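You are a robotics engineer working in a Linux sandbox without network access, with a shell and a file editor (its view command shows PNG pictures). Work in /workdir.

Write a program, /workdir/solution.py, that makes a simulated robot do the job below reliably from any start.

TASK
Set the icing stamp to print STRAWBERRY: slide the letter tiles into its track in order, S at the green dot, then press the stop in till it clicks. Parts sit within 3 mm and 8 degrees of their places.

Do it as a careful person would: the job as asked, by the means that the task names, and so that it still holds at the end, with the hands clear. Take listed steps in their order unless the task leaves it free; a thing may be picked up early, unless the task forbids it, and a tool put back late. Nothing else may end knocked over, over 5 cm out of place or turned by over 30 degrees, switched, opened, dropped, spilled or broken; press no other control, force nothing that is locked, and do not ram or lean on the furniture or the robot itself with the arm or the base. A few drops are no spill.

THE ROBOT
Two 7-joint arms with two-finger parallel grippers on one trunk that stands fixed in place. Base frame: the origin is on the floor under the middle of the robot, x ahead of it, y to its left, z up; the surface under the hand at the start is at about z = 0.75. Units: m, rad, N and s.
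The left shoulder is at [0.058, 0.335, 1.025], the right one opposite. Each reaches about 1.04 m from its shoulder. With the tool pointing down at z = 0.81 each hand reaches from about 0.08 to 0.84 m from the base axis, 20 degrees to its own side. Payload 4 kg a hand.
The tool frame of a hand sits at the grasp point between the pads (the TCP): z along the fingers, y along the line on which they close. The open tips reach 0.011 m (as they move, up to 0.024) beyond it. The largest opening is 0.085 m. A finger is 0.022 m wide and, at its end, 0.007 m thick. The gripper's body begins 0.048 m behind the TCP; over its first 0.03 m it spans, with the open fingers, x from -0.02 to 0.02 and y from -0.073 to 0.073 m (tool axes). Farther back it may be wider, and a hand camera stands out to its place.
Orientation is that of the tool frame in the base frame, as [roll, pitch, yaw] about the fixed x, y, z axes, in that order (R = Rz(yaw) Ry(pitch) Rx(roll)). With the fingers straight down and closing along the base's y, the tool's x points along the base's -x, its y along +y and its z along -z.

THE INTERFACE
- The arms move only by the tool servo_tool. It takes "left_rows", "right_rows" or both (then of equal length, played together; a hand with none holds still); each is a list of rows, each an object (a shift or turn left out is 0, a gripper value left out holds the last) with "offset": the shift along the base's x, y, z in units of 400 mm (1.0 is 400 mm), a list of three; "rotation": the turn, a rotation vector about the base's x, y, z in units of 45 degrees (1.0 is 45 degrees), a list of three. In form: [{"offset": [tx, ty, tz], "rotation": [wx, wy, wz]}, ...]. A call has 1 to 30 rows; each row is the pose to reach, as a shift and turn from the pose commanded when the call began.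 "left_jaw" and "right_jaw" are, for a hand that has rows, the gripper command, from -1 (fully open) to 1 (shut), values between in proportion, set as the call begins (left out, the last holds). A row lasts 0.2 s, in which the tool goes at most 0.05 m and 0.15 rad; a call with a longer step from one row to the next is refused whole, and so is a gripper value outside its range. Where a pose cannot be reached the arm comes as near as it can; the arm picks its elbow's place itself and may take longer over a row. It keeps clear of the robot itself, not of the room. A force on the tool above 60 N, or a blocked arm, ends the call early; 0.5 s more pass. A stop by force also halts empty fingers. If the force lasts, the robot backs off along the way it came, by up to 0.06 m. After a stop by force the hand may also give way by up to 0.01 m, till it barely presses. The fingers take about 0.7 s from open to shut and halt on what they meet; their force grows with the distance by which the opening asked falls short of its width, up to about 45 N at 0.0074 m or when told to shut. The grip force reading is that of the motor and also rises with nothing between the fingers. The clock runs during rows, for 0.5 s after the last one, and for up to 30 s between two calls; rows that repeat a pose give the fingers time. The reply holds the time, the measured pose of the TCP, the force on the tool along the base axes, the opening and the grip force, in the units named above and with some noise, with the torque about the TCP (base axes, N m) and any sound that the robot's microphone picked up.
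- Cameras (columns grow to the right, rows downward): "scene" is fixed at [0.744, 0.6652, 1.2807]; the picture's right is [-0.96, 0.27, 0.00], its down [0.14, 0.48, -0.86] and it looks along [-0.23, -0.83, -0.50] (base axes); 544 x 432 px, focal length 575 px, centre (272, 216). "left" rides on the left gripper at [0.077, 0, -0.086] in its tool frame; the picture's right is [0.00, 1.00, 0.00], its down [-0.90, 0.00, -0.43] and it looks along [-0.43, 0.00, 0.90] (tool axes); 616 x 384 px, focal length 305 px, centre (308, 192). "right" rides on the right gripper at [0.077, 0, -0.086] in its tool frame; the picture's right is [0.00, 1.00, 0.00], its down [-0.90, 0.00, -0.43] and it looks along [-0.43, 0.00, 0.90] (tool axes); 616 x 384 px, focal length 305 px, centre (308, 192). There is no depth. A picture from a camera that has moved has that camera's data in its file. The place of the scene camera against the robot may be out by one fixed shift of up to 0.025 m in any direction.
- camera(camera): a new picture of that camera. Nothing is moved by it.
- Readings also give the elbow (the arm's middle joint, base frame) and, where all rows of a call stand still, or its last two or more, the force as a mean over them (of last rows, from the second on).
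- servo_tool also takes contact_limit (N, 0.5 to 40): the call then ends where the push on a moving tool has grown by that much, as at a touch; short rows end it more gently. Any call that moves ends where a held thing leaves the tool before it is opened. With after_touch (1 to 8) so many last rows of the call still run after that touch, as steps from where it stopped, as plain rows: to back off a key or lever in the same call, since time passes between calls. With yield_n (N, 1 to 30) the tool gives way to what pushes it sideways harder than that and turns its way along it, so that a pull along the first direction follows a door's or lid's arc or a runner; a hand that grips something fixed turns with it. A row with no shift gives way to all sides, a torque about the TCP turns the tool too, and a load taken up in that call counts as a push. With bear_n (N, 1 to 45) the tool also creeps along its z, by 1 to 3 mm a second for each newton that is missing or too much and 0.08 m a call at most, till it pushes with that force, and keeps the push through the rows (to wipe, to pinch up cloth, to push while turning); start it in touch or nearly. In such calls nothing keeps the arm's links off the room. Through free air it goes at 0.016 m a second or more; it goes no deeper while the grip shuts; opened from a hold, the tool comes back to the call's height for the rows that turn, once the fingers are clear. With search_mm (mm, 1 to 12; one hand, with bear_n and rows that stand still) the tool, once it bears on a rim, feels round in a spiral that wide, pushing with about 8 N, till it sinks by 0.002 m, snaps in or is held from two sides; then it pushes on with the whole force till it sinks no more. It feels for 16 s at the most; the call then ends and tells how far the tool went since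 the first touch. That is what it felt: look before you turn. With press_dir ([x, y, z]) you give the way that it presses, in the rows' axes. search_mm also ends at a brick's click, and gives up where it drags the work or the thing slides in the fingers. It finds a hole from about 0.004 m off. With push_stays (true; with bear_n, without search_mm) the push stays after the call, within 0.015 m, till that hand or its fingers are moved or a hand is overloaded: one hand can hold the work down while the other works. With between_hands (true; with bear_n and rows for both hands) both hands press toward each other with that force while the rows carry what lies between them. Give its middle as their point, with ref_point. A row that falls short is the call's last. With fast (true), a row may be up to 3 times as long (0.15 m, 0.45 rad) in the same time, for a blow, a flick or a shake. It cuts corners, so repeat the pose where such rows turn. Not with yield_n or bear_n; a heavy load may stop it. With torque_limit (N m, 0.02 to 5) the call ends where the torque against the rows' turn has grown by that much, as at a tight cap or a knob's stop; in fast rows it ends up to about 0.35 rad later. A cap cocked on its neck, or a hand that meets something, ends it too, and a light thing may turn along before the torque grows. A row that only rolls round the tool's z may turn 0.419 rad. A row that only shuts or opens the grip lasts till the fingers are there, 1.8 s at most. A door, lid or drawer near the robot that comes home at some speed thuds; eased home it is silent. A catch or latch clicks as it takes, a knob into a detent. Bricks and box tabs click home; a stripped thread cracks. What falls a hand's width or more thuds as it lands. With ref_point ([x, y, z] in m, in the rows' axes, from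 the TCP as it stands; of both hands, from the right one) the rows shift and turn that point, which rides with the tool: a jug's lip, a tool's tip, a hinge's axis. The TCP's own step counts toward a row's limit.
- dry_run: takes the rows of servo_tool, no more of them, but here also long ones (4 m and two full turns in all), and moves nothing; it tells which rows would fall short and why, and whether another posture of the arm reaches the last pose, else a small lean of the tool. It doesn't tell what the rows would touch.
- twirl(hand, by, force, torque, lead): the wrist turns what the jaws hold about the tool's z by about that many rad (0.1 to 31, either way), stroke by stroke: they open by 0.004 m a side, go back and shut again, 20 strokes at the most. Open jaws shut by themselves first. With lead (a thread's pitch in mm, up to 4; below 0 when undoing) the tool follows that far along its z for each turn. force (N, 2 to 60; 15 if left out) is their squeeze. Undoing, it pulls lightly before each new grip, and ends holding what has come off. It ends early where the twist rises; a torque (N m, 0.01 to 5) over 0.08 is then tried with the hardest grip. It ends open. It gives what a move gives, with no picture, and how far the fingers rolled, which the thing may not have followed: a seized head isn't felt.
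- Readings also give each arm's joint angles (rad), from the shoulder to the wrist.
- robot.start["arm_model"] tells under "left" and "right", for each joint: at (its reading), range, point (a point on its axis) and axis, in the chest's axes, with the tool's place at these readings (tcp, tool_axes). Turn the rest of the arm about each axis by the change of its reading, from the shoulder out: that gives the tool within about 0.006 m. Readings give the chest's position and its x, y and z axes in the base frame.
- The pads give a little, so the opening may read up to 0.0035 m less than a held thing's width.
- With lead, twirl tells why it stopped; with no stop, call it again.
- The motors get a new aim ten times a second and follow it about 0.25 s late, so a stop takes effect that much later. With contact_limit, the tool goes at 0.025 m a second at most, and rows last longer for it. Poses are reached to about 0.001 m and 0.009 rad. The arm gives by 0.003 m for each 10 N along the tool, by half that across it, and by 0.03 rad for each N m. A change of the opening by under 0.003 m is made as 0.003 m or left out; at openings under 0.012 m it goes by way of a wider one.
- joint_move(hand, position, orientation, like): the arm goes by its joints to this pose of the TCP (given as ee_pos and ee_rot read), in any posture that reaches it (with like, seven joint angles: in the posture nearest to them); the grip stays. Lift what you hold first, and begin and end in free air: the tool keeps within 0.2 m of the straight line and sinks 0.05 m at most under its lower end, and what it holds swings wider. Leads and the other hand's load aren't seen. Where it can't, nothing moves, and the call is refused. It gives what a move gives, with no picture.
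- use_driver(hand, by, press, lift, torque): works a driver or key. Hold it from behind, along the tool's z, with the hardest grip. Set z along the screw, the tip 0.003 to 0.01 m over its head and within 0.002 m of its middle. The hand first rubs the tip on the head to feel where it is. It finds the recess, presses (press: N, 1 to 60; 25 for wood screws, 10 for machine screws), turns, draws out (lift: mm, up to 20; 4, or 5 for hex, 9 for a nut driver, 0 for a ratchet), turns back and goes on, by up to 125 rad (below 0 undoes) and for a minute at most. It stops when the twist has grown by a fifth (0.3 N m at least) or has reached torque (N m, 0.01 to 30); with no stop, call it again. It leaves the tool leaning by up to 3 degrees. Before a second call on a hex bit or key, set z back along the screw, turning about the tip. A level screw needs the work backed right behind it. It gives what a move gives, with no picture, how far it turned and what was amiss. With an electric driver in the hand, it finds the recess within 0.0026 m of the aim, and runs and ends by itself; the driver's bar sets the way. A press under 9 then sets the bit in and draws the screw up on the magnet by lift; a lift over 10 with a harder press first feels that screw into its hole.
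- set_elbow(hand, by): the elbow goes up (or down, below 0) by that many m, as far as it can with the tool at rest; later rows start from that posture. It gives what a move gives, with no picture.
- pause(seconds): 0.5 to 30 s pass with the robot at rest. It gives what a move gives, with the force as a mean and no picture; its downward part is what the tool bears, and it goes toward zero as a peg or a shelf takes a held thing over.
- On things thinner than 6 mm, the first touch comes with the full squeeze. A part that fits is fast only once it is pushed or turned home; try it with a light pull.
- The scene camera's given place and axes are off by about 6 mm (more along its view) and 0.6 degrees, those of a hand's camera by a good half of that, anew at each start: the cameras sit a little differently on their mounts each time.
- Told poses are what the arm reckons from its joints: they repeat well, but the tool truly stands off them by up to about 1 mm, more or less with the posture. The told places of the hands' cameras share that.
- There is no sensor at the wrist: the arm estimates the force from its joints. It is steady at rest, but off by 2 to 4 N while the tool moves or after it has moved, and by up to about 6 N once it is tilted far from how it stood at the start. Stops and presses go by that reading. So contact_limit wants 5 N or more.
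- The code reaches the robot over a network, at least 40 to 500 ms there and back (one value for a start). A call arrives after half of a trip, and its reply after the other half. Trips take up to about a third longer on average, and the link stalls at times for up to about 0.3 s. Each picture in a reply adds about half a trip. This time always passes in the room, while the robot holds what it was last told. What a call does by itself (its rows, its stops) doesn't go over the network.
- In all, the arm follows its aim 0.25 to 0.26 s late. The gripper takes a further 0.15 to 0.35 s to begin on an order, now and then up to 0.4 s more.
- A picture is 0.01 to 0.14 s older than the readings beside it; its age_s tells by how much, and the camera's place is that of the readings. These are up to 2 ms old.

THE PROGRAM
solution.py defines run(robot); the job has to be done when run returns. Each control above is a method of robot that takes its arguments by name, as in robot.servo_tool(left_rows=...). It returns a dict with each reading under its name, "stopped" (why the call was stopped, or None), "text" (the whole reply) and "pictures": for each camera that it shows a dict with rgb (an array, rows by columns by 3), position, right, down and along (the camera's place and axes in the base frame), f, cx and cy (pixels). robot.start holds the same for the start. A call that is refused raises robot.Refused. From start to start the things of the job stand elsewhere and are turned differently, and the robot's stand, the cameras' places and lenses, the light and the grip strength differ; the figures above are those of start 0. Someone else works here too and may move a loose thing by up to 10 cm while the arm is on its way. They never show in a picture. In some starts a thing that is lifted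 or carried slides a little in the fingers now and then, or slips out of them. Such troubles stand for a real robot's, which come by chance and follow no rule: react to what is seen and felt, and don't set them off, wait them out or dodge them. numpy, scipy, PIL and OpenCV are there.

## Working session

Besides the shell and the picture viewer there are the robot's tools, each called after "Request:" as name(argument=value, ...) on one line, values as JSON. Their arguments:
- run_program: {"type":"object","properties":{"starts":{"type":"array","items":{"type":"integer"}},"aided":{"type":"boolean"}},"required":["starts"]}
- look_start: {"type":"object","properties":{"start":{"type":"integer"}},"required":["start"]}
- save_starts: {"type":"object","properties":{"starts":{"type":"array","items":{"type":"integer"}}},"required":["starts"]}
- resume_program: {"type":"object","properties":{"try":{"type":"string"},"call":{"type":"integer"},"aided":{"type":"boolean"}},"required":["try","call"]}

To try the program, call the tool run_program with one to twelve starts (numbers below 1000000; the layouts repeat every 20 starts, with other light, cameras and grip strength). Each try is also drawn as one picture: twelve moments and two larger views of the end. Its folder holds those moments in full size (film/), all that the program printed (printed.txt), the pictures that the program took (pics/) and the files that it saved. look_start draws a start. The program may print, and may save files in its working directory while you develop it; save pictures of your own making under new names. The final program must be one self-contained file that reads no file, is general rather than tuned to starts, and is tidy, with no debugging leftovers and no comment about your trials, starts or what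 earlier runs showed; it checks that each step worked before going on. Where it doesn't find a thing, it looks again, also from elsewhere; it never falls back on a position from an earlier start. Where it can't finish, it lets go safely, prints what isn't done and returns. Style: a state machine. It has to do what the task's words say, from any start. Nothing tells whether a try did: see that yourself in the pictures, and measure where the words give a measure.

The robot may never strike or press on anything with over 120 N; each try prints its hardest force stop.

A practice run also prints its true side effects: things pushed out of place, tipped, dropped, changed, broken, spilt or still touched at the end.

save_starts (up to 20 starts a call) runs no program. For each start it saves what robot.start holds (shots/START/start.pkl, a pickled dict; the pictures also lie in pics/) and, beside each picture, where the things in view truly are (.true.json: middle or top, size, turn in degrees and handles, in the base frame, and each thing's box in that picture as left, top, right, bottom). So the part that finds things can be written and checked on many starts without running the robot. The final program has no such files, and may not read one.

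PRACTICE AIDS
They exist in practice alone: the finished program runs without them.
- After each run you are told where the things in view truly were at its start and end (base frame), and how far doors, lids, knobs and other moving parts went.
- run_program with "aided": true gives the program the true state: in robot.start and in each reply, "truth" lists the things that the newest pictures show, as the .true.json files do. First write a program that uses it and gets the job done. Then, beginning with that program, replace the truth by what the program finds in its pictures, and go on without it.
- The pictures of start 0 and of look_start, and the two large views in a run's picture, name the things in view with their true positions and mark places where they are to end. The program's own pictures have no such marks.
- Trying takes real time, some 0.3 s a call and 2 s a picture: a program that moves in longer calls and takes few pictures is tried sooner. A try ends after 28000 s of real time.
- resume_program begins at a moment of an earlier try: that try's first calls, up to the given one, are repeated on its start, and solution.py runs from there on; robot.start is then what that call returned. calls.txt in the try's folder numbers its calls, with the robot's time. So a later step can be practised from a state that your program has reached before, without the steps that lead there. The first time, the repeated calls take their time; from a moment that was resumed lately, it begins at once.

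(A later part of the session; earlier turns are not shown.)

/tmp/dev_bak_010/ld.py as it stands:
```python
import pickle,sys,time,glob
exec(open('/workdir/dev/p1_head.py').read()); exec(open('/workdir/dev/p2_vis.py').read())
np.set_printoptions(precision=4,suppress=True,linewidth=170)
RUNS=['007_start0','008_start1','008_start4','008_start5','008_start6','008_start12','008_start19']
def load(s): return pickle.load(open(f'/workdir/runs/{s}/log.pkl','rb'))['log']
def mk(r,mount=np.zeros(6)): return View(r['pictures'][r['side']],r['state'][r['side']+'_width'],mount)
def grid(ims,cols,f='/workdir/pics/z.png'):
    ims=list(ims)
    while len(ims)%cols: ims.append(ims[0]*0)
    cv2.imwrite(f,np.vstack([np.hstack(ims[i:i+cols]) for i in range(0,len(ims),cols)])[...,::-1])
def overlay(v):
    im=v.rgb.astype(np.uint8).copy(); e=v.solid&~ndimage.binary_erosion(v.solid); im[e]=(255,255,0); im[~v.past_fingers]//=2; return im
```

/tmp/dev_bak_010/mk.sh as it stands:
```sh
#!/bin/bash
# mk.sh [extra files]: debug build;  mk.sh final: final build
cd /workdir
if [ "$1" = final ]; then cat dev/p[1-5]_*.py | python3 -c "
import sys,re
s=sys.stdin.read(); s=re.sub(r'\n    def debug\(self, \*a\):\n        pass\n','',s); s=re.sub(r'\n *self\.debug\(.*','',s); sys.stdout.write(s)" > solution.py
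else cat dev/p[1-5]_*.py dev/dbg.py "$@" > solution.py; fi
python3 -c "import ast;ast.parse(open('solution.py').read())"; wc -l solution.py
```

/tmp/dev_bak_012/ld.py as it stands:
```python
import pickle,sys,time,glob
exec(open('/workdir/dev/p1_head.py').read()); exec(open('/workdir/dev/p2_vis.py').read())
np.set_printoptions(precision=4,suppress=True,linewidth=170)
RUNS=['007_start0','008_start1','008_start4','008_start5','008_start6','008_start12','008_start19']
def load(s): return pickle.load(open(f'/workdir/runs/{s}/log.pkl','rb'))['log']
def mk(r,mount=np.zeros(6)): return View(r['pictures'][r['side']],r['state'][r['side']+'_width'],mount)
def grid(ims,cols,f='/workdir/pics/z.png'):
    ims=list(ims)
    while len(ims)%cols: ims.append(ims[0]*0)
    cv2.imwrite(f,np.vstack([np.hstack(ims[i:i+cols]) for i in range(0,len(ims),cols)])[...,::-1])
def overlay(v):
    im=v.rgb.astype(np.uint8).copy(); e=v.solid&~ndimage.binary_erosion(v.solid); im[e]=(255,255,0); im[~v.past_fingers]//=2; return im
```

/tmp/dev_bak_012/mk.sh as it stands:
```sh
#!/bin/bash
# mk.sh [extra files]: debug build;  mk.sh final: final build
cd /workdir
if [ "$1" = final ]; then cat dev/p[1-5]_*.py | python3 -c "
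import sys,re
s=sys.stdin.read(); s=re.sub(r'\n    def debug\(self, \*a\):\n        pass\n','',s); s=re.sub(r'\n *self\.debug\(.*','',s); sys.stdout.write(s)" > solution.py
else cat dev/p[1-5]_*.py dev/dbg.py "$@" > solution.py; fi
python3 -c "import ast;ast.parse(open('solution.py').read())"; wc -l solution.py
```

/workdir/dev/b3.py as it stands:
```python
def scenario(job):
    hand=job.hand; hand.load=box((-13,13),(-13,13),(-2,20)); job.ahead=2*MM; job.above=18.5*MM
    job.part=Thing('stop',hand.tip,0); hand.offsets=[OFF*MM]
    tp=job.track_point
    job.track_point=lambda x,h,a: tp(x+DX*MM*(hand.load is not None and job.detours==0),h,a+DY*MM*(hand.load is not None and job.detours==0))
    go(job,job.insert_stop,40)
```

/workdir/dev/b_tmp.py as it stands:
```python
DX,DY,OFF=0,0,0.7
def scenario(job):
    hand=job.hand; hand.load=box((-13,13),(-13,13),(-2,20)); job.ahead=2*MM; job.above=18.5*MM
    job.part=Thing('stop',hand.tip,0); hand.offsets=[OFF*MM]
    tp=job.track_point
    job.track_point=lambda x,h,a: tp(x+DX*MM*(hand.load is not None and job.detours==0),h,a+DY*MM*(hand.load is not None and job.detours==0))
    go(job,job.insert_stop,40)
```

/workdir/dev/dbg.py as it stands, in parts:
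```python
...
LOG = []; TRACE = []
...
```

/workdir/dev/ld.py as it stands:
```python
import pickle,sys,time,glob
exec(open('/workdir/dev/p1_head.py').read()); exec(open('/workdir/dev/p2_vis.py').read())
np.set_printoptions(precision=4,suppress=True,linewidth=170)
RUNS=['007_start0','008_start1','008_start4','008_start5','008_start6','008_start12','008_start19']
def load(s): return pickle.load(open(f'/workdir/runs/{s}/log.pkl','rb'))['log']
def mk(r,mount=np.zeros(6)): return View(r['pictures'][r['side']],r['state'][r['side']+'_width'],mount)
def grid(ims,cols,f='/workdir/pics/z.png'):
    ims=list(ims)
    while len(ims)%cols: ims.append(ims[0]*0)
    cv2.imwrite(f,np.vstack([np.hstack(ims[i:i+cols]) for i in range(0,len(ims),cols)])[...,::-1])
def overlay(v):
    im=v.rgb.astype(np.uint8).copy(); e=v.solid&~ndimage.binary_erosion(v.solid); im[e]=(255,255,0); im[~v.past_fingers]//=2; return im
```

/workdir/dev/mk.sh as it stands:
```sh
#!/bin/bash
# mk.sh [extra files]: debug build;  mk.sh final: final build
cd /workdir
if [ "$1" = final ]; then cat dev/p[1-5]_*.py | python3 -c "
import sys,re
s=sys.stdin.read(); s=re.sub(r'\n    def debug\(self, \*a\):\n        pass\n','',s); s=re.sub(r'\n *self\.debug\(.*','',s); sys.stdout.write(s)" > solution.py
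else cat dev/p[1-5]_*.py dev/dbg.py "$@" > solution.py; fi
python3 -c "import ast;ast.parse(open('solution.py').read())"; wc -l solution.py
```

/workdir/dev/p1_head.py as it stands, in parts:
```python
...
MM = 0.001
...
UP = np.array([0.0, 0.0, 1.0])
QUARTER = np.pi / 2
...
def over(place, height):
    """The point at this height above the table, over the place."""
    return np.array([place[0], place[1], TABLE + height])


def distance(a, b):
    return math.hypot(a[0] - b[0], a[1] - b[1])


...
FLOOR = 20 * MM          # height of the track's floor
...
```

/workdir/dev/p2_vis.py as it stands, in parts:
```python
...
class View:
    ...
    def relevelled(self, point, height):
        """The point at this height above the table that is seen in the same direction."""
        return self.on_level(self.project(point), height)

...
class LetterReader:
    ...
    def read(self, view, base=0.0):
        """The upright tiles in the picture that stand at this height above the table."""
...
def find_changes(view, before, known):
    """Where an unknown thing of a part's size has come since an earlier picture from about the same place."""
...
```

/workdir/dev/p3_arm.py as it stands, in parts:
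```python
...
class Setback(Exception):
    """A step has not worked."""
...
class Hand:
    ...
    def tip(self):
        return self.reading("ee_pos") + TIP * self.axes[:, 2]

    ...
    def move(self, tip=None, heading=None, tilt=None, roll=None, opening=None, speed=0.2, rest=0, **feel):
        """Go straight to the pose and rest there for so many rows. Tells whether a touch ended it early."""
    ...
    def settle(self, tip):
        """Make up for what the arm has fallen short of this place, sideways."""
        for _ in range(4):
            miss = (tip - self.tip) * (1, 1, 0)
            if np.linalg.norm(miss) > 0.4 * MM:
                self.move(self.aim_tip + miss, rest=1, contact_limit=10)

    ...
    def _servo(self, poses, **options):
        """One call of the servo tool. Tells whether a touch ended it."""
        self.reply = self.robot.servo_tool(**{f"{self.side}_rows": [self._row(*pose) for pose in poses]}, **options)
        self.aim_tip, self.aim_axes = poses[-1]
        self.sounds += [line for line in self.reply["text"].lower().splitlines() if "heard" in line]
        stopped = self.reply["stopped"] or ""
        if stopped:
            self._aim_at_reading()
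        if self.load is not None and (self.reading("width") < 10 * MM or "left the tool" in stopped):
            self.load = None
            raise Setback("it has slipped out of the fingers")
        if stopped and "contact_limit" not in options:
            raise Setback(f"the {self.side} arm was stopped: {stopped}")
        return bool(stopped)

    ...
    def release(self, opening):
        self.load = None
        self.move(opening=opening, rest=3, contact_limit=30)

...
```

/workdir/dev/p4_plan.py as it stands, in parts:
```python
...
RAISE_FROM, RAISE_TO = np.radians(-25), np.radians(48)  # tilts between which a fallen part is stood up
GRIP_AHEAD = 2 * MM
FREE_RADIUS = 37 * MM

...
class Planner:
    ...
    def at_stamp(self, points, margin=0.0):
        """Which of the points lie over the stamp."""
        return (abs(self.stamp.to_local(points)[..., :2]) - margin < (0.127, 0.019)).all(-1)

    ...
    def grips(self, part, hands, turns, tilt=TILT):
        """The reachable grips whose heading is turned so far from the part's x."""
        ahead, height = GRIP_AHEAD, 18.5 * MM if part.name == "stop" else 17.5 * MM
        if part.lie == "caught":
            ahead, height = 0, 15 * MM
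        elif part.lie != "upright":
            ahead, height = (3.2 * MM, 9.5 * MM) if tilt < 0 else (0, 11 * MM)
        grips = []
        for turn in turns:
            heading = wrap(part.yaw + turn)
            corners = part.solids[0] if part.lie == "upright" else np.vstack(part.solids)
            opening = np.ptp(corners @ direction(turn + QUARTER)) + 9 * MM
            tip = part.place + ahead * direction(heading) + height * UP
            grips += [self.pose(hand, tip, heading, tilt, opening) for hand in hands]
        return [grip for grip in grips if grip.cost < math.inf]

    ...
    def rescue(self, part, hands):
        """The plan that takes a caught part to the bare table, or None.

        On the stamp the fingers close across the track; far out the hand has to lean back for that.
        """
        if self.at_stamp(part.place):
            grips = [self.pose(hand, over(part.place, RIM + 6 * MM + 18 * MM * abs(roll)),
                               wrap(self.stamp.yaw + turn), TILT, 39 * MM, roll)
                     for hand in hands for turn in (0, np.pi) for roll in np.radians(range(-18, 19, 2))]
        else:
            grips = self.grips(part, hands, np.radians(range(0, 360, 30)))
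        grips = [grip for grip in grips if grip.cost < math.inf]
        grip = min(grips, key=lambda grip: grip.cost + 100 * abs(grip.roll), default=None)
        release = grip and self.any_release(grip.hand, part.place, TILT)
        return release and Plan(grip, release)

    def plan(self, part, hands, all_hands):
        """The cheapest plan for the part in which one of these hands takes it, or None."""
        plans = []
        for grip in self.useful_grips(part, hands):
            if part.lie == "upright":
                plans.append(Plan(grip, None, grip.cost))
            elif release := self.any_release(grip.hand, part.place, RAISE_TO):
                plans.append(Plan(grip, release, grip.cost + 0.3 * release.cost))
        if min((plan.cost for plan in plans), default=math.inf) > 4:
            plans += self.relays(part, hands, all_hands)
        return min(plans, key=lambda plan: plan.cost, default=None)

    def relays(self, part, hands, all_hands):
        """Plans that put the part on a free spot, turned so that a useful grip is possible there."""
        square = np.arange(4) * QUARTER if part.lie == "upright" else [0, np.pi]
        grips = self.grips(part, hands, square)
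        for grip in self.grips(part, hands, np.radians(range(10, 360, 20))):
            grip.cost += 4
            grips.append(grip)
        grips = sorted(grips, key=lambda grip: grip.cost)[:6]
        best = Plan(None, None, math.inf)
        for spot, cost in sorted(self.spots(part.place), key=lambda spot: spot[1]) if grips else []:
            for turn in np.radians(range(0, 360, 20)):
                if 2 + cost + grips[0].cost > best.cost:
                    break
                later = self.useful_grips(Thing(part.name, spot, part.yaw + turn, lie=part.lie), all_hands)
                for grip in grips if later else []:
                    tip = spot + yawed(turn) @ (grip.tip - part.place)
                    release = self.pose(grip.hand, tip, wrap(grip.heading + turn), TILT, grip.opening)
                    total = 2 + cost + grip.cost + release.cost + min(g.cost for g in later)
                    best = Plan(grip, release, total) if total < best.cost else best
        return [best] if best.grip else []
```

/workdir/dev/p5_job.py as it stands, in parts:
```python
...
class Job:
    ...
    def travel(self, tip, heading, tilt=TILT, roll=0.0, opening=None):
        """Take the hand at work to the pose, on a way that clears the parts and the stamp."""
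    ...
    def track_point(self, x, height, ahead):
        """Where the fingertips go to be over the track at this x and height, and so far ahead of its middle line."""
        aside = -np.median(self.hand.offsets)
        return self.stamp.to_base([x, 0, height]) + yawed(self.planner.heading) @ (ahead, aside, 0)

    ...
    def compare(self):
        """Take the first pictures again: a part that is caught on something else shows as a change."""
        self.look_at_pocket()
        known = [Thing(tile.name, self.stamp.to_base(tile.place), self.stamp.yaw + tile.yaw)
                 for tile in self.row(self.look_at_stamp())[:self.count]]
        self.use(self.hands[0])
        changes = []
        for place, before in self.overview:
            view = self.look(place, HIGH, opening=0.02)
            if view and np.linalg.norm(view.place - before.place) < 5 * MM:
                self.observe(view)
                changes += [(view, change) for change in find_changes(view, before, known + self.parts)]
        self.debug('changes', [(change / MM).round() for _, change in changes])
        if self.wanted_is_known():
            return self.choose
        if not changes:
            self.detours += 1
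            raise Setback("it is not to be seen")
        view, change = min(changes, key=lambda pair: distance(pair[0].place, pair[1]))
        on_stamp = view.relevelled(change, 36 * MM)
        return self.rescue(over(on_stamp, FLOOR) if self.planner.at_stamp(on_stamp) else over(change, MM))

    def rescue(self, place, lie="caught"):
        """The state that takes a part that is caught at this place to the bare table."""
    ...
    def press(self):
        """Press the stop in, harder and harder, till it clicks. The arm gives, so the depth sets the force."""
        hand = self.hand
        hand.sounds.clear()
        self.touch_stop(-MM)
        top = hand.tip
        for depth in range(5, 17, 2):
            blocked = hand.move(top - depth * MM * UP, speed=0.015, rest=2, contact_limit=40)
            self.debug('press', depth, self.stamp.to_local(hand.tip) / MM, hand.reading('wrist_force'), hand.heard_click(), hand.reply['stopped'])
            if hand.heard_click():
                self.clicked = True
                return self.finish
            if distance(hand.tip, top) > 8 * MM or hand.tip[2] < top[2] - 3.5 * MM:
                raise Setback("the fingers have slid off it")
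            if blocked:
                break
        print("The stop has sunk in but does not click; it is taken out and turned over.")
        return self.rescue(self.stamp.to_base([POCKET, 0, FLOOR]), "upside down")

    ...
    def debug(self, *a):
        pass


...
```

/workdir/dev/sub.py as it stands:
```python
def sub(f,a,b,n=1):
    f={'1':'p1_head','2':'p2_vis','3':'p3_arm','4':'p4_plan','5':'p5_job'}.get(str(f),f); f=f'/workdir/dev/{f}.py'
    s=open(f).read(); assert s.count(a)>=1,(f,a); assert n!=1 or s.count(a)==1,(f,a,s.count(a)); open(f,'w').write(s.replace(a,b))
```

Request:
resume_program(try="012_start22", call=302, aided=true)

```text
start 22: the program ran to its end; ended at 746 s after 192 calls; force stops 0; side effects: none; picture: runs/019_start22/film.png
truly, at the start (base frame, m): icing stamp middle [0.664, 0.121, 0.767], turned -88.0 degrees; letter s tile middle [0.572, 0.118, 0.762], turned 110.0 degrees; letter t tile middle [0.607, 0.236, 0.762], turned -96.0 degrees; letter r tile middle [0.53, 0.058, 0.762], turned -179.0 degrees; letter a tile middle [0.545, 0.219, 0.762], turned -16.0 degrees; letter w tile middle [0.484, 0.014, 0.762], turned 45.0 degrees; letter b tile middle [0.523, 0.314, 0.762], turned -120.0 degrees; letter e tile middle [0.596, 0.026, 0.762], turned -72.0 degrees; letter r tile middle [0.502, 0.118, 0.762], turned 58.0 degrees; letter r tile middle [0.583, 0.177, 0.762], turned -88.0 degrees; letter y tile middle [0.597, -0.078, 0.762], turned -100.0 degrees; end stop middle [0.534, -0.029, 0.76], turned -68.0 degrees; strawberry middle [0.641, 0.607, 0.767], turned 172.0 degrees; strawberry middle [0.61, 0.652, 0.77], turned -80.0 degrees; icing scraper middle [0.608, 0.35, 0.756], turned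 -82.0 degrees; strawberry middle [0.686, 0.632, 0.772], turned 70.0 degrees
truly, at the end (base frame, m): icing stamp middle [0.663, 0.121, 0.767], turned -87.0 degrees; letter s tile middle [0.667, 0.023, 0.782], turned -85.0 degrees; letter t tile middle [0.666, 0.043, 0.782], turned -85.0 degrees; letter r tile middle [0.665, 0.063, 0.782], turned -85.0 degrees; letter a tile middle [0.664, 0.083, 0.782], turned -85.0 degrees; letter w tile middle [0.664, 0.102, 0.782], turned -85.0 degrees; letter b tile middle [0.663, 0.122, 0.782], turned -85.0 degrees; letter e tile middle [0.662, 0.142, 0.782], turned -85.0 degrees; letter r tile middle [0.66, 0.182, 0.782], turned -86.0 degrees; letter r tile middle [0.661, 0.162, 0.782], turned -85.0 degrees; end stop middle [0.724, 0.225, 0.761], turned 180.0 degrees; icing scraper middle [0.608, 0.35, 0.756], turned -82.0 degrees; cake carrier base middle [0.95, 0.15, 0.823], turned -90.0 degrees; icing spatula middle [0.809, -0.045, 0.764], turned 2.0 degrees; strawberry puree jug middle [0.785, 0.515, 0.8], turned -30.0 degrees; strawberry middle [0.641, 0.607, 0.767], turned 172.0 degrees
truly, parts that move: front carrier clip turns from 0 (shut) to 168 (open) degrees: 166 at the start, 166 to 166.1 on the way, 166.1 at the end
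0.5, -1.2] 26.0
 514.0 choose 
 514.0 inspect 
 515.7 grip stop upside down [724.86 224.61] yaw 360 left h -0.00 t 0.45 cost 0.2/4.1 -> [0.73 0.23] h -1.40 c 0.7
 522.3   width 26.0 [725.16 224.89 761.46]
 522.3 put_down 
 531.4   down [724.72 225.14 762.98] [725. 225. 763.] [-0.7, 2.3, -0.1] 26.0
 534.5 choose 
 534.5 inspect 
 540.2 grip stop upside down [724.08 223.56] yaw 10 left h 0.17 t 0.45 cost 0.3/4.3 -> [0.75 0.23] h -1.23 c 0.5
 548.3   width 26.0 [723.85 223.47 760.68]
 548.3 put_down 
 557.4   down [750.39 225.24 763.38] [750. 225. 763.] [-0.4, 1.3, 0.4] 26.0
 560.6 choose 
 560.6 inspect 
 565.1 grip stop upside down [750.22 223.77] yaw 20 left h 0.34 t 0.45 cost 0.2/4.1 -> [0.75 0.23] h -1.05 c 0.3
 572.9   width 26.0 [749.95 223.93 760.71]
 572.9 put_down 
 582.4   down [750.02 224.65 763.16] [750. 225. 763.] [-1.7, 0.2, -0.2] 26.0
 585.5 choose 
 585.5 inspect 
 589.7 grip stop upside down [749.34 222.56] yaw -62 left h 2.06 t -0.44 cost 1.3/1.6 -> [0.75 0.25] h -1.05 c 1.0
 597.9   width 26.0 [748.08 225.17 759.59]
 597.9 put_down 
 612.0   down [750.34 250.41 768.04] [750.   250.   767.77] [-0.5, 2.3, -1.7] 26.0
 615.0 choose 
 615.0 search 
 627.6   examined stop on its side [745.22 256.81 750.  ] 119.88 0.99
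 627.6 choose 
 627.6 inspect 
 629.8 grip stop on its side [744.62 258.14] yaw -60 left h -1.05 t 0.45 cost 0.4/4.8 -> [0.7 0.3] h 1.39 c 0.9
 638.3   width 26.0 [744.43 258.42 760.38]
 638.3 put_down 
 652.8   down [700.09 300.44 762.93] [700. 300. 763.] [-3.3, -0.6, -3.3] 26.0
 656.0 choose 
 656.0 inspect 
 657.6 grip stop on its side [699.64 301.27] yaw 80 left h 1.39 t -0.44 cost 0.8/1.1 -> [0.73 0.3 ] h 0.70 c 1.1
 665.2   width 26.0 [700.15 304.69 760.12]
 665.2 put_down 
 676.8   down [724.83 300.39 766.28] [725.   300.   766.05] [-0.2, -1.0, -2.2] 26.0
 680.0 choose 
 680.0 search 
 683.1 choose 
 683.1 inspect 
 684.9 grip stop upright [720.45 296.88] yaw 40 left h 0.70 t 0.45 cost 0.3/0.3
 692.1   width 26.0 [721.64 298.69 768.18]
 692.1 insert_stop 
 697.0   held -0.32
 703.0   lowered [-105.86    2.68   48.64] [ 0.25  0.57 -0.54] [-1.2, 0.1, -2.2]
 707.4   settled [-105.69    1.87   49.24] [-0.55  0.37  0.06] [-0.9, -0.4, -2.8]
 709.3 check_stop 
 721.7   heights [46.88 46.86]
 721.7 grip stop caught [657.37 227.22] yaw 272 left h -1.53 t 0.45 cost 1.5/0.0 -> [0.73 0.23] h 0.00 c 3.0
 730.6   width 26.0 [657.54 227.   784.98]
 730.6 put_down 
 742.3   down [725.32 225.57 765.14] [725. 225. 765.] [-4.7, 1.3, 7.4] 26.0
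```

```bash
cd /workdir; grep -v " pic " runs/019_start22/trace.txt | head -24 | cut -c1-260; grep -E "heights|lowered|settled" runs/019_start22/trace.txt
```

```text
 451.7 insert_stop 
 456.3   held -1.51
 460.4   lowered [-105.39    3.87   49.38] [ 0.35  0.11 -0.12] [0.1, 0.2, -1.5]
 460.4   settled [-105.39    3.87   49.38] [ 0.35  0.11 -0.12] [0.1, 0.2, -1.5]
 462.1 check_stop 
 475.5   heights [42.49 42.56]
 475.5 press 
 482.4   press 5 [-105.51    8.93   47.21] [-3.8, 1.2, 6.0] False None
 483.7   press 7 [-105.46    9.03   47.21] [-4.9, 1.6, 9.0] False None
 485.0   press 9 [-105.46    9.18   47.13] [-6.2, 2.1, 11.9] False None
 486.3   press 11 [-105.55    9.4    47.24] [-7.3, 2.3, 14.9] False None
 487.6   press 13 [-105.5     9.58   47.28] [-7.2, 0.8, 17.1] False None
 488.9   press 15 [-105.42    9.78   47.18] [-8.3, 1.2, 20.0] False None
 488.9 grip stop upside down [658.62 227.46] yaw 272 left h -1.54 t 0.45 cost 1.7/0.0 -> [0.73 0.23] h 0.00 c 2.9
 499.3   width 26.0 [659.05 227.64 785.11]
 499.3 put_down 
 510.8   down [725.11 225.19 765.48] [725.   225.   765.19] [-1.5, 0.5, -1.2] 26.0
 514.0 choose 
 514.0 inspect 
 515.7 grip stop upside down [724.86 224.61] yaw 360 left h -0.00 t 0.45 cost 0.2/4.1 -> [0.73 0.23] h -1.40 c 0.7
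 522.3   width 26.0 [725.16 224.89 761.46]
 522.3 put_down 
 531.4   down [724.72 225.14 762.98] [725. 225. 763.] [-0.7, 2.3, -0.1] 26.0
 534.5 choose 
 460.4   lowered [-105.39    3.87   49.38] [ 0.35  0.11 -0.12] [0.1, 0.2, -1.5]
 460.4   settled [-105.39    3.87   49.38] [ 0.35  0.11 -0.12] [0.1, 0.2, -1.5]
 475.5   heights [42.49 42.56]
 703.0   lowered [-105.86    2.68   48.64] [ 0.25  0.57 -0.54] [-1.2, 0.1, -2.2]
 707.4   settled [-105.69    1.87   49.24] [-0.55  0.37  0.06] [-0.9, -0.4, -2.8]
 721.7   heights [46.88 46.86]
```

```bash
cd /workdir; python3 - <<'EOF'
exec(open('/workdir/dev/sub.py').read())
sub(3,'''        if stopped:
            self._aim''','''        if stopped or "bear_n" in options:
            self._aim''')
sub(3,'''        if stopped and "contact_limit" not in options:''','''        if stopped and "contact_limit" not in options and "bear_n" not in options:''')
sub(3,'''            if np.linalg.norm(miss) > 0.4 * MM:
                self.move(self.aim_tip + miss, rest=1, contact_limit=10)''','''            if np.linalg.norm(miss) > 0.5 * MM:
                self.move(self.aim_tip + 0.7 * miss, rest=1, contact_limit=10)''')
sub(5,'''till it clicks. The arm gives, so the depth sets the force."""''','''till it clicks."""''')
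sub(5,'''        top = hand.tip
        for depth in range(5, 17, 2):
            blocked = hand.move(top - depth * MM * UP, speed=0.015, rest=2, contact_limit=40)
            self.debug('press', depth,''','''        for force in (12, 22, 32, 40, 45):
            before = hand.tip
            hand.move(rest=10, bear_n=force, press_dir=[0, 0, -1])
            self.debug('press', force,''')
sub(5,'''            if distance(hand.tip, top) > 8 * MM or hand.tip[2] < top[2] - 3.5 * MM:
                raise Setback("the fingers have slid off it")
            if blocked:
                break
''','''            if np.linalg.norm(hand.tip - before) > 4 * MM:
                self.detours += 1
                raise Setback("the fingers slide off it")
''')
sub(4,'''        if part.lie != "upright":
            return self.grips(part, hands, [0, np.pi] if part.lie == "upside down" else [0], RAISE_FROM)
        turns = np.arange(4) * QUARTER if part.name == "stop" else [self.side * QUARTER]
        return self.grips(part, [hand for hand in hands if hand is self.hand], turns)
''','''        if part.lie == "upright":
            turns = SQUARE if part.name == "stop" else [self.side * QUARTER]
            return self.grips(part, [hand for hand in hands if hand is self.hand], turns)
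        if part.lie == "upside down":
            return self.grips(part, hands, SQUARE if part.name == "stop" else SQUARE[::2], RAISE_FROM)
        return self.grips(part, hands, [0], RAISE_FROM)
''')
sub(4,'''        square = np.arange(4) * QUARTER if part.lie == "upright" else [0, np.pi]
        grips = self.grips(part, hands, square)
''','''        grips = self.grips(part, hands, SQUARE if part.lie == "upright" or part.name == "stop" else SQUARE[::2])
''')
sub(4,'''for turn in (0, np.pi) for roll''','''for turn in SQUARE[::2] for roll''')
sub(4,'''GRIP_AHEAD = 2 * MM
''','''SQUARE = np.arange(4) * QUARTER
GRIP_AHEAD = 2 * MM
''')
EOF
(echo "DX,DY,OFF=0,0,0.7"; cat dev/b3.py) > dev/b_tmp.py; python3 dev/mkres.py 012_start22 10 dev/b_tmp.py 452; dev/mk.sh dev/s_tmp.py
```

```text
1591 solution.py
```

Request:
resume_program(try="012_start22", call=302, aided=true)

```text
start 22: the program ran to its end; ended at 501 s after 33 calls; force stops 0; side effects: none; picture: runs/020_start22/film.png
truly, at the start (base frame, m): icing stamp middle [0.664, 0.121, 0.767], turned -88.0 degrees; letter s tile middle [0.572, 0.118, 0.762], turned 110.0 degrees; letter t tile middle [0.607, 0.236, 0.762], turned -96.0 degrees; letter r tile middle [0.53, 0.058, 0.762], turned -179.0 degrees; letter a tile middle [0.545, 0.219, 0.762], turned -16.0 degrees; letter w tile middle [0.484, 0.014, 0.762], turned 45.0 degrees; letter b tile middle [0.523, 0.314, 0.762], turned -120.0 degrees; letter e tile middle [0.596, 0.026, 0.762], turned -72.0 degrees; letter r tile middle [0.502, 0.118, 0.762], turned 58.0 degrees; letter r tile middle [0.583, 0.177, 0.762], turned -88.0 degrees; letter y tile middle [0.597, -0.078, 0.762], turned -100.0 degrees; end stop middle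 [0.534, -0.029, 0.76], turned -68.0 degrees; strawberry middle [0.641, 0.607, 0.767], turned 172.0 degrees; strawberry middle [0.61, 0.652, 0.77], turned -80.0 degrees; icing scraper middle [0.608, 0.35, 0.756], turned -82.0 degrees; strawberry middle [0.686, 0.632, 0.772], turned 70.0 degrees
truly, at the end (base frame, m): icing stamp middle [0.665, 0.121, 0.767], turned -89.0 degrees; letter s tile middle [0.667, 0.023, 0.782], turned -86.0 degrees; letter t tile middle [0.667, 0.043, 0.782], turned -86.0 degrees; letter r tile middle [0.666, 0.063, 0.782], turned -86.0 degrees; letter a tile middle [0.666, 0.082, 0.782], turned -86.0 degrees; letter w tile middle [0.665, 0.102, 0.782], turned -86.0 degrees; letter b tile middle [0.665, 0.122, 0.782], turned -86.0 degrees; letter e tile middle [0.664, 0.142, 0.782], turned -86.0 degrees; letter r tile middle [0.663, 0.182, 0.782], turned -86.0 degrees; letter r tile middle [0.664, 0.162, 0.782], turned -86.0 degrees; letter y tile middle [0.663, 0.202, 0.782], turned -85.0 degrees; end stop middle [0.662, 0.227, 0.781], turned 1.0 degrees; strawberry middle [0.641, 0.607, 0.767], turned 172.0 degrees; side plate middle [0.65, 0.65, 0.76], turned -90.0 degrees; icing scraper middle [0.608, 0.35, 0.756], turned -82.0 degrees; strawberry puree jug middle [0.785, 0.515, 0.8], turned -30.0 degrees
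Done: the track reads STRAWBERRY from the green dot, and the stop has clicked.
 451.7 insert_stop 
 454.9   held -1.28
 462.2   lowered [-105.26    3.41   48.98] [ 0.13 -0.04 -0.52] [-0.8, -0.9, 0.3]
 462.2   settled [-105.26    3.41   48.98] [ 0.13 -0.04 -0.52] [-0.8, -0.9, 0.3]
 463.9 check_stop 
 477.7   heights [42.66 42.66]
 477.7 press 
 486.6   press 12 [-105.78    9.68   47.37] [-3.4, -0.5, 11.7] False None
 489.5   press 22 [-105.78   10.45   47.01] [-7.1, -0.1, 22.0] False None
 492.4   press 32 [-105.91   10.66   45.96] [-11.2, 1.5, 31.6] True None
 492.4 finish 
 496.1   row [('S', ([98.8,  0.5]), 3), ('T', ([78.8,  0.5]), 3), ('R', ([58.8,  0.6]), 2), ('A', ([38.9,  0.8]), 3), ('W', ([19. ,  0.7]), 3), ('B', ([-0.9,  0.6]), 3), ('E', ([-20.6,   0.6]), 3), ('R', ([-40.8,   0.7]), 3), ('R', ([-60.7,   0.6]), 4), ('Y', ([-81.1,   0.5]), 2)]
 501.2   parked left from [ 0.56  0.61  0.13  1.79  0.4   0.36 -0.84]
```

```bash
cd /workdir; cat > /tmp/a.py <<'EOF'
exec(open('/workdir/dev/ld.py').read())
import os
for run in sorted(os.listdir('runs')):
  if run[:3] not in ('009','010','011','012','018') or not os.path.exists(f'runs/{run}/log.pkl'): continue
  L=load(run); last={}
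  for i,r in enumerate(L):
    for t in r.get('truth',[]):
        if 'tile' in t['name'] or 'stop' in t['name'] or t['name']=='strawberry' or 'centre' not in t: continue
        k=t['name']; c=np.array(t['centre'])
        if k in last and np.linalg.norm(c-last[k][0])>0.012: print(run,k,r['tag'],'t',last[k][2],'-',r['state']['clock'],last[k][0][:2],last[k][1],'->',c[:2],t.get('yaw'))
        last[k]=(c,t.get('yaw'),r['state']['clock'])
EOF
python3 /tmp/a.py
```

```text
012_start31 icing stamp press t 593.5 - 610.4 [0.813 0.09 ] -97.0 -> [0.83  0.085] -108.0
012_start31 cake carrier base press t 670.7 - 688.1 [1.054 0.097] -91.0 -> [1.052 0.083] -168.0
012_start31 iced cake press t 670.7 - 688.1 [1.045 0.094] None -> [1.057 0.089] None
012_start31 iced cake press t 689.2 - 696.9 [1.057 0.089] None -> [1.069 0.085] None
018_start24 front carrier clip put_down t 1233.0 - 1255.7 [0.861 0.21 ] None -> [0.863 0.189] None
018_start24 iced cake put_down t 1233.0 - 1255.7 [0.991 0.097] None -> [1.003 0.09 ] None
018_start24 cake carrier base insert_stop t 1233.0 - 1325.3 [1.  0.1] -90.0 -> [1.011 0.093] -84.0
018_start34 icing stamp survey t 78.6 - 88.8 [0.724 0.085] -95.0 -> [0.78 0.08] -92.0
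018_start34 icing stamp press t 676.9 - 716.4 [0.779 0.08 ] -92.0 -> [0.759 0.077] -83.0
018_start34 icing stamp press t 723.0 - 753.4 [0.759 0.077] -83.0 -> [0.748 0.07 ] -75.0
018_start35 icing stamp check_row t 396.9 - 421.8 [ 0.72  -0.066] -88.0 -> [ 0.806 -0.094] -122.0
```

```bash
cd /workdir; python3 - <<'EOF'
exec(open('/workdir/dev/sub.py').read())
sub(5,'''                changes += [(view, change) for change in find_changes(view, before, known + self.parts)]
        self.debug('changes', [(change / MM).round() for _, change in changes])
''','''                for change in find_changes(view, before, known + self.parts):
                    on_stamp = view.relevelled(change, 38 * MM)
                    changes.append(over(on_stamp, FLOOR) if self.planner.at_stamp(on_stamp) else over(change, MM))
        self.debug('changes', [(change / MM).round() for change in changes])
''')
sub(5,'''        view, change = min(changes, key=lambda pair: distance(pair[0].place, pair[1]))
        on_stamp = view.relevelled(change, 36 * MM)
        return self.rescue(over(on_stamp, FLOOR) if self.planner.at_stamp(on_stamp) else over(change, MM))
''','''        alike = [[other for other in changes if distance(change, other) < 15 * MM] for change in changes]
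        return self.rescue(np.median(max(alike, key=len), 0))
''')
EOF
cat > dev/s3.py <<'EOF'

DONE = set()
def _drop(name):
    f = getattr(Job, name)
    def g(self):
        where = {1: 'scraper', 3: 30, 5: 'scraper', 6: -20, 10: 'scraper'}.get(self.count)
        if where is None or self.count in DONE: return f(self)
        DONE.add(self.count); hand = self.hand
        if where == 'scraper':
            c = [t['centre'] for r in LOG for t in r['truth'] if t['name'] == 'icing scraper'][-1]
            self.travel(over(np.array(c) + (-0.012 - 0.002 * self.count, 0.02 - 0.004 * self.count, 0), 0.045), 0.0)
        else: self.travel(self.track_point(where * MM, 0.07, 0.002), self.planner.heading)
        hand.release(0.04); self.debug('FORCED DROP', where)
        raise Setback('it has slipped out of the fingers')
    setattr(Job, name, g)
_drop('insert_tile'); _drop('insert_stop')
EOF
dev/mk.sh dev/s3.py
```

```text
1576 solution.py
```

Request:
run_program(starts=[37,38,39], aided=true)

```text
start 37: the program ran to its end; ended at 1729 s after 1096 calls; force stops 0; side effects: icing spatula was pushed out of place; picture: runs/021_start37/film.png
truly, at the start (base frame, m): icing stamp middle [0.744, 0.121, 0.767], turned -89.0 degrees; letter s tile middle [0.653, 0.165, 0.762], turned -103.0 degrees; letter t tile middle [0.543, 0.163, 0.762], turned -75.0 degrees; letter r tile middle [0.543, -0.024, 0.762], turned 60.0 degrees; letter a tile middle [0.748, 0.283, 0.762], turned -90.0 degrees; letter w tile middle [0.531, 0.054, 0.762], turned -45.0 degrees; letter b tile middle [0.661, 0.231, 0.762], turned -47.0 degrees; letter e tile middle [0.673, 0.023, 0.762], turned -162.0 degrees; letter r tile middle [0.57, 0.113, 0.762],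 turned -116.0 degrees; letter r tile middle [0.681, 0.106, 0.762], turned -128.0 degrees; letter y tile middle [0.587, 0.06, 0.762], turned -172.0 degrees; end stop middle [0.624, -0.096, 0.76], turned -71.0 degrees; icing scraper middle [0.658, 0.35, 0.756], turned -82.0 degrees; front carrier clip middle [0.861, 0.26, 0.82], turned to 166.0 degrees (shut 0.0, open 168.0); strawberry middle [0.691, 0.607, 0.767], turned 172.0 degrees; strawberry puree jug middle [0.835, 0.515, 0.8], turned -30.0 degrees
truly, at the end (base frame, m): icing stamp middle [0.793, 0.122, 0.767], turned 55.0 degrees; letter r tile middle [0.517, -0.027, 0.762], turned 75.0 degrees; letter w tile middle [0.521, 0.021, 0.762], turned -104.0 degrees; letter b tile middle [0.578, 0.361, 0.762], turned 169.0 degrees; letter e tile middle [0.564, -0.059, 0.762], turned 165.0 degrees; letter r tile middle [0.746, 0.057, 0.782], turned 54.0 degrees; letter r tile middle [0.542, -0.028, 0.762], turned 177.0 degrees; letter y tile middle [0.54, 0.0, 0.762], turned 120.0 degrees; end stop middle [0.624, -0.096, 0.76], turned -71.0 degrees; icing scraper middle [0.637, 0.391, 0.756], turned -101.0 degrees
truly, parts that move: front carrier clip turns from 0 (shut) to 168 (open) degrees: 166 at the start, 164.4 to 168 on the way, 168 at the end; turntable platter turns from 0 (shut) to 360 (open) degrees: 0 at the start, 0 to 54.7 on the way, 54.7 at the end
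tback with the A: the left arm has not reached its pose
Setback with the A: the left arm has not reached its pose
Setback with the A: the left arm has not reached its pose
Setback with the A: the left arm has not reached its pose
Setback with the A: the left arm has not reached its pose
Setback with the A: the left arm has not reached its pose
Setback with the A: the left arm has not reached its pose
Setback with the A: the left arm has not reached its pose
Setback with the A: it has slipped out of the fingers
Setback with the A: the right arm has not reached its pose
Setback with the A: the right hand does not come up
Setback with the A: the right hand does not come up
Setback with the A: the right hand does not come up
Setback with the A: the right hand does not come up
Setback with the A: the right hand does not come up
Setback with the A: the right hand does not come up
Setback with the A: the right hand does not come up
Setback with the A: the right hand does not come up
Setback with the A: the right hand does not come up
Setback with the A: the right hand does not come up
Setback with the A: the right hand does not come up
Setback with the A: the right hand does not come up
Setback with the A: the right hand does not come up
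Setback with the A: the right hand does not come up
Setback with the A: the right hand does not come up
Setback with the A: the right hand does not come up
Setback with the A: the right hand does not come up
Setback with the A: the right hand does not come up
Setback with the A: the right hand does not come up
Setback with the A: the right hand does not come up
Setback with the A: the right hand does not come up
Setback with the A: the right hand does not come up
Setback with the A: the right hand does not come up
Setback with the A: the right hand does not come up
Setback with the A: the right hand does not come up
Setback with the A: the right hand does not come up
Setback with the A: the right hand does not come up
Setback with the A: the right hand does not come up
Setback with the A: the right hand does not come up
Setback with the A: the right hand does not come up
Setback with the A: the right hand does not come up
Setback with the A: the right hand does not come up
Setback with the A: the right hand does not come up
Setback with the A: the right hand does not come up
The right hand could not be taken away: the right hand does not come up
Not done: the tiles AWBERRY and the stop are not in the track.
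clock 1729.1 pics 318

start 38: the program ran to its end; ended at 497 s after 467 calls; force stops 0; side effects: none; picture: runs/021_start38/film.png
truly, at the start (base frame, m): icing stamp middle [0.784, 0.038, 0.767], turned -105.0 degrees; letter s tile middle [0.692, 0.011, 0.762], turned -84.0 degrees; letter t tile middle [0.607, 0.084, 0.762], turned -64.0 degrees; letter r tile middle [0.634, -0.113, 0.762], turned 147.0 degrees; letter a tile middle [0.691, 0.14, 0.762], turned -70.0 degrees; letter w tile middle [0.53, 0.053, 0.762], turned -67.0 degrees; letter b tile middle [0.573, 0.153, 0.762], turned 156.0 degrees; letter e tile middle [0.604, -0.054, 0.762], turned -86.0 degrees; letter r tile middle [0.693, 0.073, 0.762], turned -59.0 degrees; letter r tile middle [0.681, -0.047, 0.762], turned -63.0 degrees; letter y tile middle [0.577, -0.102, 0.762], turned 138.0 degrees; end stop middle [0.602, -0.188, 0.76], turned 73.0 degrees; icing scraper middle [0.658, 0.25, 0.756], turned -82.0 degrees; icing spatula middle [0.859, -0.145, 0.764], turned 2.0 degrees; strawberry middle [0.691, 0.507, 0.767], turned 172.0 degrees; front carrier clip middle [0.861, 0.16, 0.82], turned to 166.0 degrees (shut 0.0, open 168.0)
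truly, at the end (base frame, m): icing stamp middle [0.784, 0.038, 0.767], turned -105.0 degrees; letter s tile middle [0.788, 0.052, 0.782], turned -102.0 degrees; letter t tile middle [0.793, 0.071, 0.782], turned -102.0 degrees; letter r tile middle [0.634, -0.113, 0.762], turned 147.0 degrees; letter a tile middle [0.776, 0.009, 0.791], turned -104.0 degrees; letter w tile middle [0.53, 0.053, 0.762], turned -67.0 degrees; letter b tile middle [0.573, 0.153, 0.762], turned 156.0 degrees; letter e tile middle [0.604, -0.054, 0.762], turned -86.0 degrees; letter r tile middle [0.693, 0.073, 0.762], turned -59.0 degrees; letter r tile middle [0.802, 0.105, 0.782], turned -105.0 degrees; letter y tile middle [0.577, -0.102, 0.762], turned 138.0 degrees; end stop middle [0.602, -0.188, 0.76], turned 73.0 degrees; strawberry middle [0.66, 0.552, 0.77], turned -80.0 degrees; strawberry middle [0.691, 0.507, 0.767], turned 172.0 degrees; side plate middle [0.7, 0.55, 0.76], turned -90.0 degrees; ramekin middle [0.65, 0.75, 0.773], turned -90.0 degrees
truly, parts that move: front carrier clip turns from 0 (shut) to 168 (open) degrees: 166 at the start, 166 to 166 on the way, 166 at the end
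e up
Setback with the A: the right hand does not come up
Setback with the A: the right hand does not come up
Setback with the A: the right hand does not come up
Setback with the A: the right hand does not come up
Setback with the A: the right hand does not come up
Setback with the A: the right hand does not come up
Setback with the A: the right hand does not come up
Setback with the A: the right hand does not come up
Setback with the A: the right hand does not come up
Setback with the A: the right hand does not come up
Setback with the A: the right hand does not come up
Setback with the A: the right hand does not come up
Setback with the A: the right hand does not come up
Setback with the A: the right hand does not come up
Setback with the A: the right hand does not come up
Setback with the A: the right hand does not come up
Setback with the A: the right hand does not come up
Setback with the A: the right hand does not come up
Setback with the A: the right hand does not come up
Setback with the A: the right hand does not come up
Setback with the A: the right hand does not come up
Setback with the A: the right hand does not come up
Setback with the A: the right hand does not come up
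Setback with the A: the right hand does not come up
Setback with the A: the right hand does not come up
Setback with the A: the right hand does not come up
Setback with the A: the right hand does not come up
Setback with the A: the right hand does not come up
Setback with the A: the right hand does not come up
Setback with the A: the right hand does not come up
Setback with the A: the right hand does not come up
Setback with the A: the right hand does not come up
Setback with the A: the right hand does not come up
Setback with the A: the right hand does not come up
Setback with the A: the right hand does not come up
Setback with the A: the right hand does not come up
Setback with the A: the right hand does not come up
Setback with the A: the right hand does not come up
Setback with the A: the right hand does not come up
Setback with the A: the right hand does not come up
Setback with the A: the right hand does not come up
Setback with the A: the right hand does not come up
Setback with the A: the right hand does not come up
Setback with the A: the right hand does not come up
Setback with the A: the right hand does not come up
The right hand could not be taken away: the right hand does not come up
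Not done: the tiles AWBERRY and the stop are not in the track.
clock 497.1 pics 52

start 39: the program ran to its end; ended at 1101 s after 713 calls; force stops 0; side effects: none; picture: runs/021_start39/film.png
truly, at the start (base frame, m): icing stamp middle [0.803, 0.137, 0.767], turned 89.0 degrees; letter s tile middle [0.691, 0.189, 0.762], turned -89.0 degrees; letter t tile middle [0.648, 0.15, 0.762], turned -100.0 degrees; letter r tile middle [0.68, -0.005, 0.762], turned -80.0 degrees; letter a tile middle [0.707, 0.241, 0.762], turned -80.0 degrees; letter w tile middle [0.582, 0.149, 0.762], turned 135.0 degrees; letter b tile middle [0.613, 0.237, 0.762], turned 69.0 degrees; letter e tile middle [0.731, 0.08, 0.762], turned -134.0 degrees; letter r tile middle [0.622, 0.085, 0.762], turned -167.0 degrees; letter r tile middle [0.732, 0.149, 0.762], turned -6.0 degrees; letter y tile middle [0.585, 0.012, 0.762], turned -101.0 degrees; end stop middle [0.629, 0.022, 0.76], turned -173.0 degrees; icing scraper middle [0.707, 0.35, 0.756], turned -82.0 degrees; strawberry middle [0.741, 0.607, 0.767], turned 172.0 degrees; strawberry middle [0.71, 0.652, 0.77], turned -80.0 degrees
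truly, at the end (base frame, m): icing stamp middle [0.803, 0.136, 0.767], turned 89.0 degrees; letter s tile middle [0.803, 0.122, 0.782], turned 87.0 degrees; letter t tile middle [0.802, 0.102, 0.782], turned 87.0 degrees; letter r tile middle [0.68, -0.005, 0.762], turned -80.0 degrees; letter a tile middle [0.8, 0.182, 0.786], turned 87.0 degrees; letter w tile middle [0.582, 0.149, 0.762], turned 135.0 degrees; letter b tile middle [0.613, 0.237, 0.762], turned 69.0 degrees; letter e tile middle [0.731, 0.08, 0.762], turned -134.0 degrees; letter r tile middle [0.622, 0.085, 0.762], turned -167.0 degrees; letter r tile middle [0.802, 0.066, 0.782], turned 89.0 degrees; letter y tile middle [0.585, 0.012, 0.762], turned -101.0 degrees; end stop middle [0.629, 0.022, 0.76], turned -173.0 degrees; strawberry middle [0.71, 0.652, 0.77], turned -80.0 degrees; strawberry middle [0.741, 0.607, 0.767], turned 172.0 degrees; side plate middle [0.75, 0.65, 0.76], turned -90.0 degrees; strawberry middle [0.786, 0.632, 0.772], turned 70.0 degrees
truly, parts that move: front carrier clip turns from 0 (shut) to 168 (open) degrees: 166 at the start, 166 to 166 on the way, 166 at the end; turntable platter turns from 0 (shut) to 360 (open) degrees: 0 at the start, 0 to 0 on the way, 0 at the end
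Setback with the T: it has slipped out of the fingers
Setback with the A: it has slipped out of the fingers
Setback with the A: it is not to be seen
Setback with the A: it is not to be seen
Setback with the A: the right arm has not reached its pose
Setback with the A: it is not to be seen
Setback with the A: it is not to be seen
Not done: the tiles AWBERRY and the stop are not in the track.
clock 1100.8 pics 265
```

```bash
cd /workdir; f(){ grep -v " pic " runs/021_start$1/trace.txt | awk '/FORCED/{f=1} f' | grep -E "FORCED|SETBACK|changes|grip |width|examined|held" | cut -c1-${3:-230} | head -$2; }; f 38 22; echo; f 39 22 200
```

```text
 111.8   FORCED DROP scraper
 122.3 grip T upright [641.85 285.17] yaw 267 left h -1.62 t 0.45 cost 27.3/31.4 -> [0.78 0.22] h -0.92 c 0.3
 129.9   width 18.0 [642.29 283.35 767.96]
 143.1 grip T upright [772.96 224.26] yaw 307 left h 0.65 t 0.45 cost 0.3/0.3
 148.5   width 20.0 [774.54 225.39 767.81]
 153.6   held 0.91 -1.38 1.45 0.4 -0.04
 167.8 grip R upright [678.51 -47.18] yaw 298 left h 0.48 t 0.45 cost 0.5/0.5
 176.1   width 20.0 [680.41 -46.52 767.75]
 182.6   held 0.87 -1.07 1.06 0.91 2.81
 195.9 grip A upright [689.24 138.54] yaw 290 left h 0.35 t 0.45 cost 0.2/0.2
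 202.2   width 20.0 [691.23 138.95 767.66]
 208.0   FORCED DROP 30
 274.2 SETBACK the right arm has not reached its pose at [317.35 330.03 810.16] [-159.06 -524.62   60.16] j=[1.244, 1.145, -0.476, 0.801, 0.909, 1.316, -1.721] stopped=None
 278.1 SETBACK the right hand does not come up at [317.43 329.99 810.15] [-159.04 -524.54   60.15] j=[1.243, 1.143, -0.476, 0.808, 0.911, 1.309, -1.726] stopped=None
 281.9 SETBACK the right hand does not come up at [317.43 329.99 810.15] [-159.04 -524.54   60.15] j=[1.243, 1.143, -0.476, 0.808, 0.911, 1.309, -1.726] stopped=None
 285.8 SETBACK the right hand does not come up at [317.33 329.99 810.15] [-159.01 -524.63   60.15] j=[1.243, 1.143, -0.476, 0.808, 0.911, 1.309, -1.726] stopped=None
 289.7 SETBACK the right hand does not come up at [317.43 329.99 810.15] [-159.04 -524.54   60.15] j=[1.243, 1.143, -0.476, 0.808, 0.911, 1.309, -1.726] stopped=None
 293.6 SETBACK the right hand does not come up at [317.43 329.99 810.15] [-159.04 -524.54   60.15] j=[1.243, 1.143, -0.476, 0.808, 0.911, 1.309, -1.726] stopped=None
 297.5 SETBACK the right hand does not come up at [317.43 329.99 810.15] [-159.04 -524.54   60.15] j=[1.243, 1.143, -0.476, 0.808, 0.911, 1.309, -1.726] stopped=None
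 301.3 SETBACK the right hand does not come up at [317.33 329.99 810.15] [-159.01 -524.63   60.15] j=[1.243, 1.143, -0.476, 0.808, 0.911, 1.309, -1.726] stopped=None
 305.2 SETBACK the right hand does not come up at [317.43 329.99 810.15] [-159.04 -524.54   60.15] j=[1.243, 1.143, -0.476, 0.808, 0.911, 1.309, -1.726] stopped=None
 309.1 SETBACK the right hand does not come up at [317.33 329.99 810.15] [-159.01 -524.63   60.15] j=[1.243, 1.143, -0.476, 0.808, 0.911, 1.309, -1.726] stopped=None

 160.2   FORCED DROP scraper
 171.2 grip T upright [686.15 358.51] yaw 90 left h 1.56 t 0.45 cost 26.3/30.7 -> [0.73 0.23] h 0.52 c 0.2
 179.0   width 18.0 [686.31 360.91 767.43]
 192.9 grip T upright [724.93 224.66] yaw 29 left h -1.06 t 0.45 cost 0.5/0.5
 198.4   width 20.0 [725.98 222.57 767.64]
 203.7   held 0.95 -1.47 -1.78 -1.49 -0.33
 223.3 grip R upright [731.33 147.54] yaw -5 left h -1.66 t 0.45 cost 1.4/1.4
 229.9   width 20.0 [731.5  145.25 767.32]
 236.4   held 0.93 -1.47 -1.89 -1.33 1.09
 255.0 grip A upright [629.56 270.6 ] yaw 280 left h -1.40 t 0.45 cost 0.8/4.7 -> [0.68 0.2 ] h 0.70 c 0.3
 266.8   width 18.0 [629.75 268.98 767.27]
 284.4 grip A upright [674.05 198.22] yaw 39 left h -0.88 t 0.45 cost 0.2/0.2
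 291.4   width 20.0 [675.43 196.43 767.71]
 297.4   FORCED DROP 30
 323.9   examined tile upside down [792.04 -50.54 750.  ] 2.28 0.41
 385.9   examined tile upright [ 434.02 -146.83  750.  ] 88.87 0.17
 423.6   changes []
 423.6 SETBACK it is not to be seen at [422.16 149.56 897.93] [ 10.69 379.57 147.93] j=[1.524, 0.414, 0.941, 2.093, 0.141, 0.62, -1.292] stopped=None
 462.1   examined tile on its back [802.81 -50.03 750.  ] 362.74 0.41
 541.5   examined tile upright [ 434.16 -146.5   750.  ] 88.02 0.21
 583.6   changes []
 583.6 SETBACK it is not to be seen at [420.39 148.95 898.38] [  9.79 381.45 148.38] j=[0.658, 0.319, -0.206, 2.068, 0.738, 0.808, -1.904] stopped=None
```

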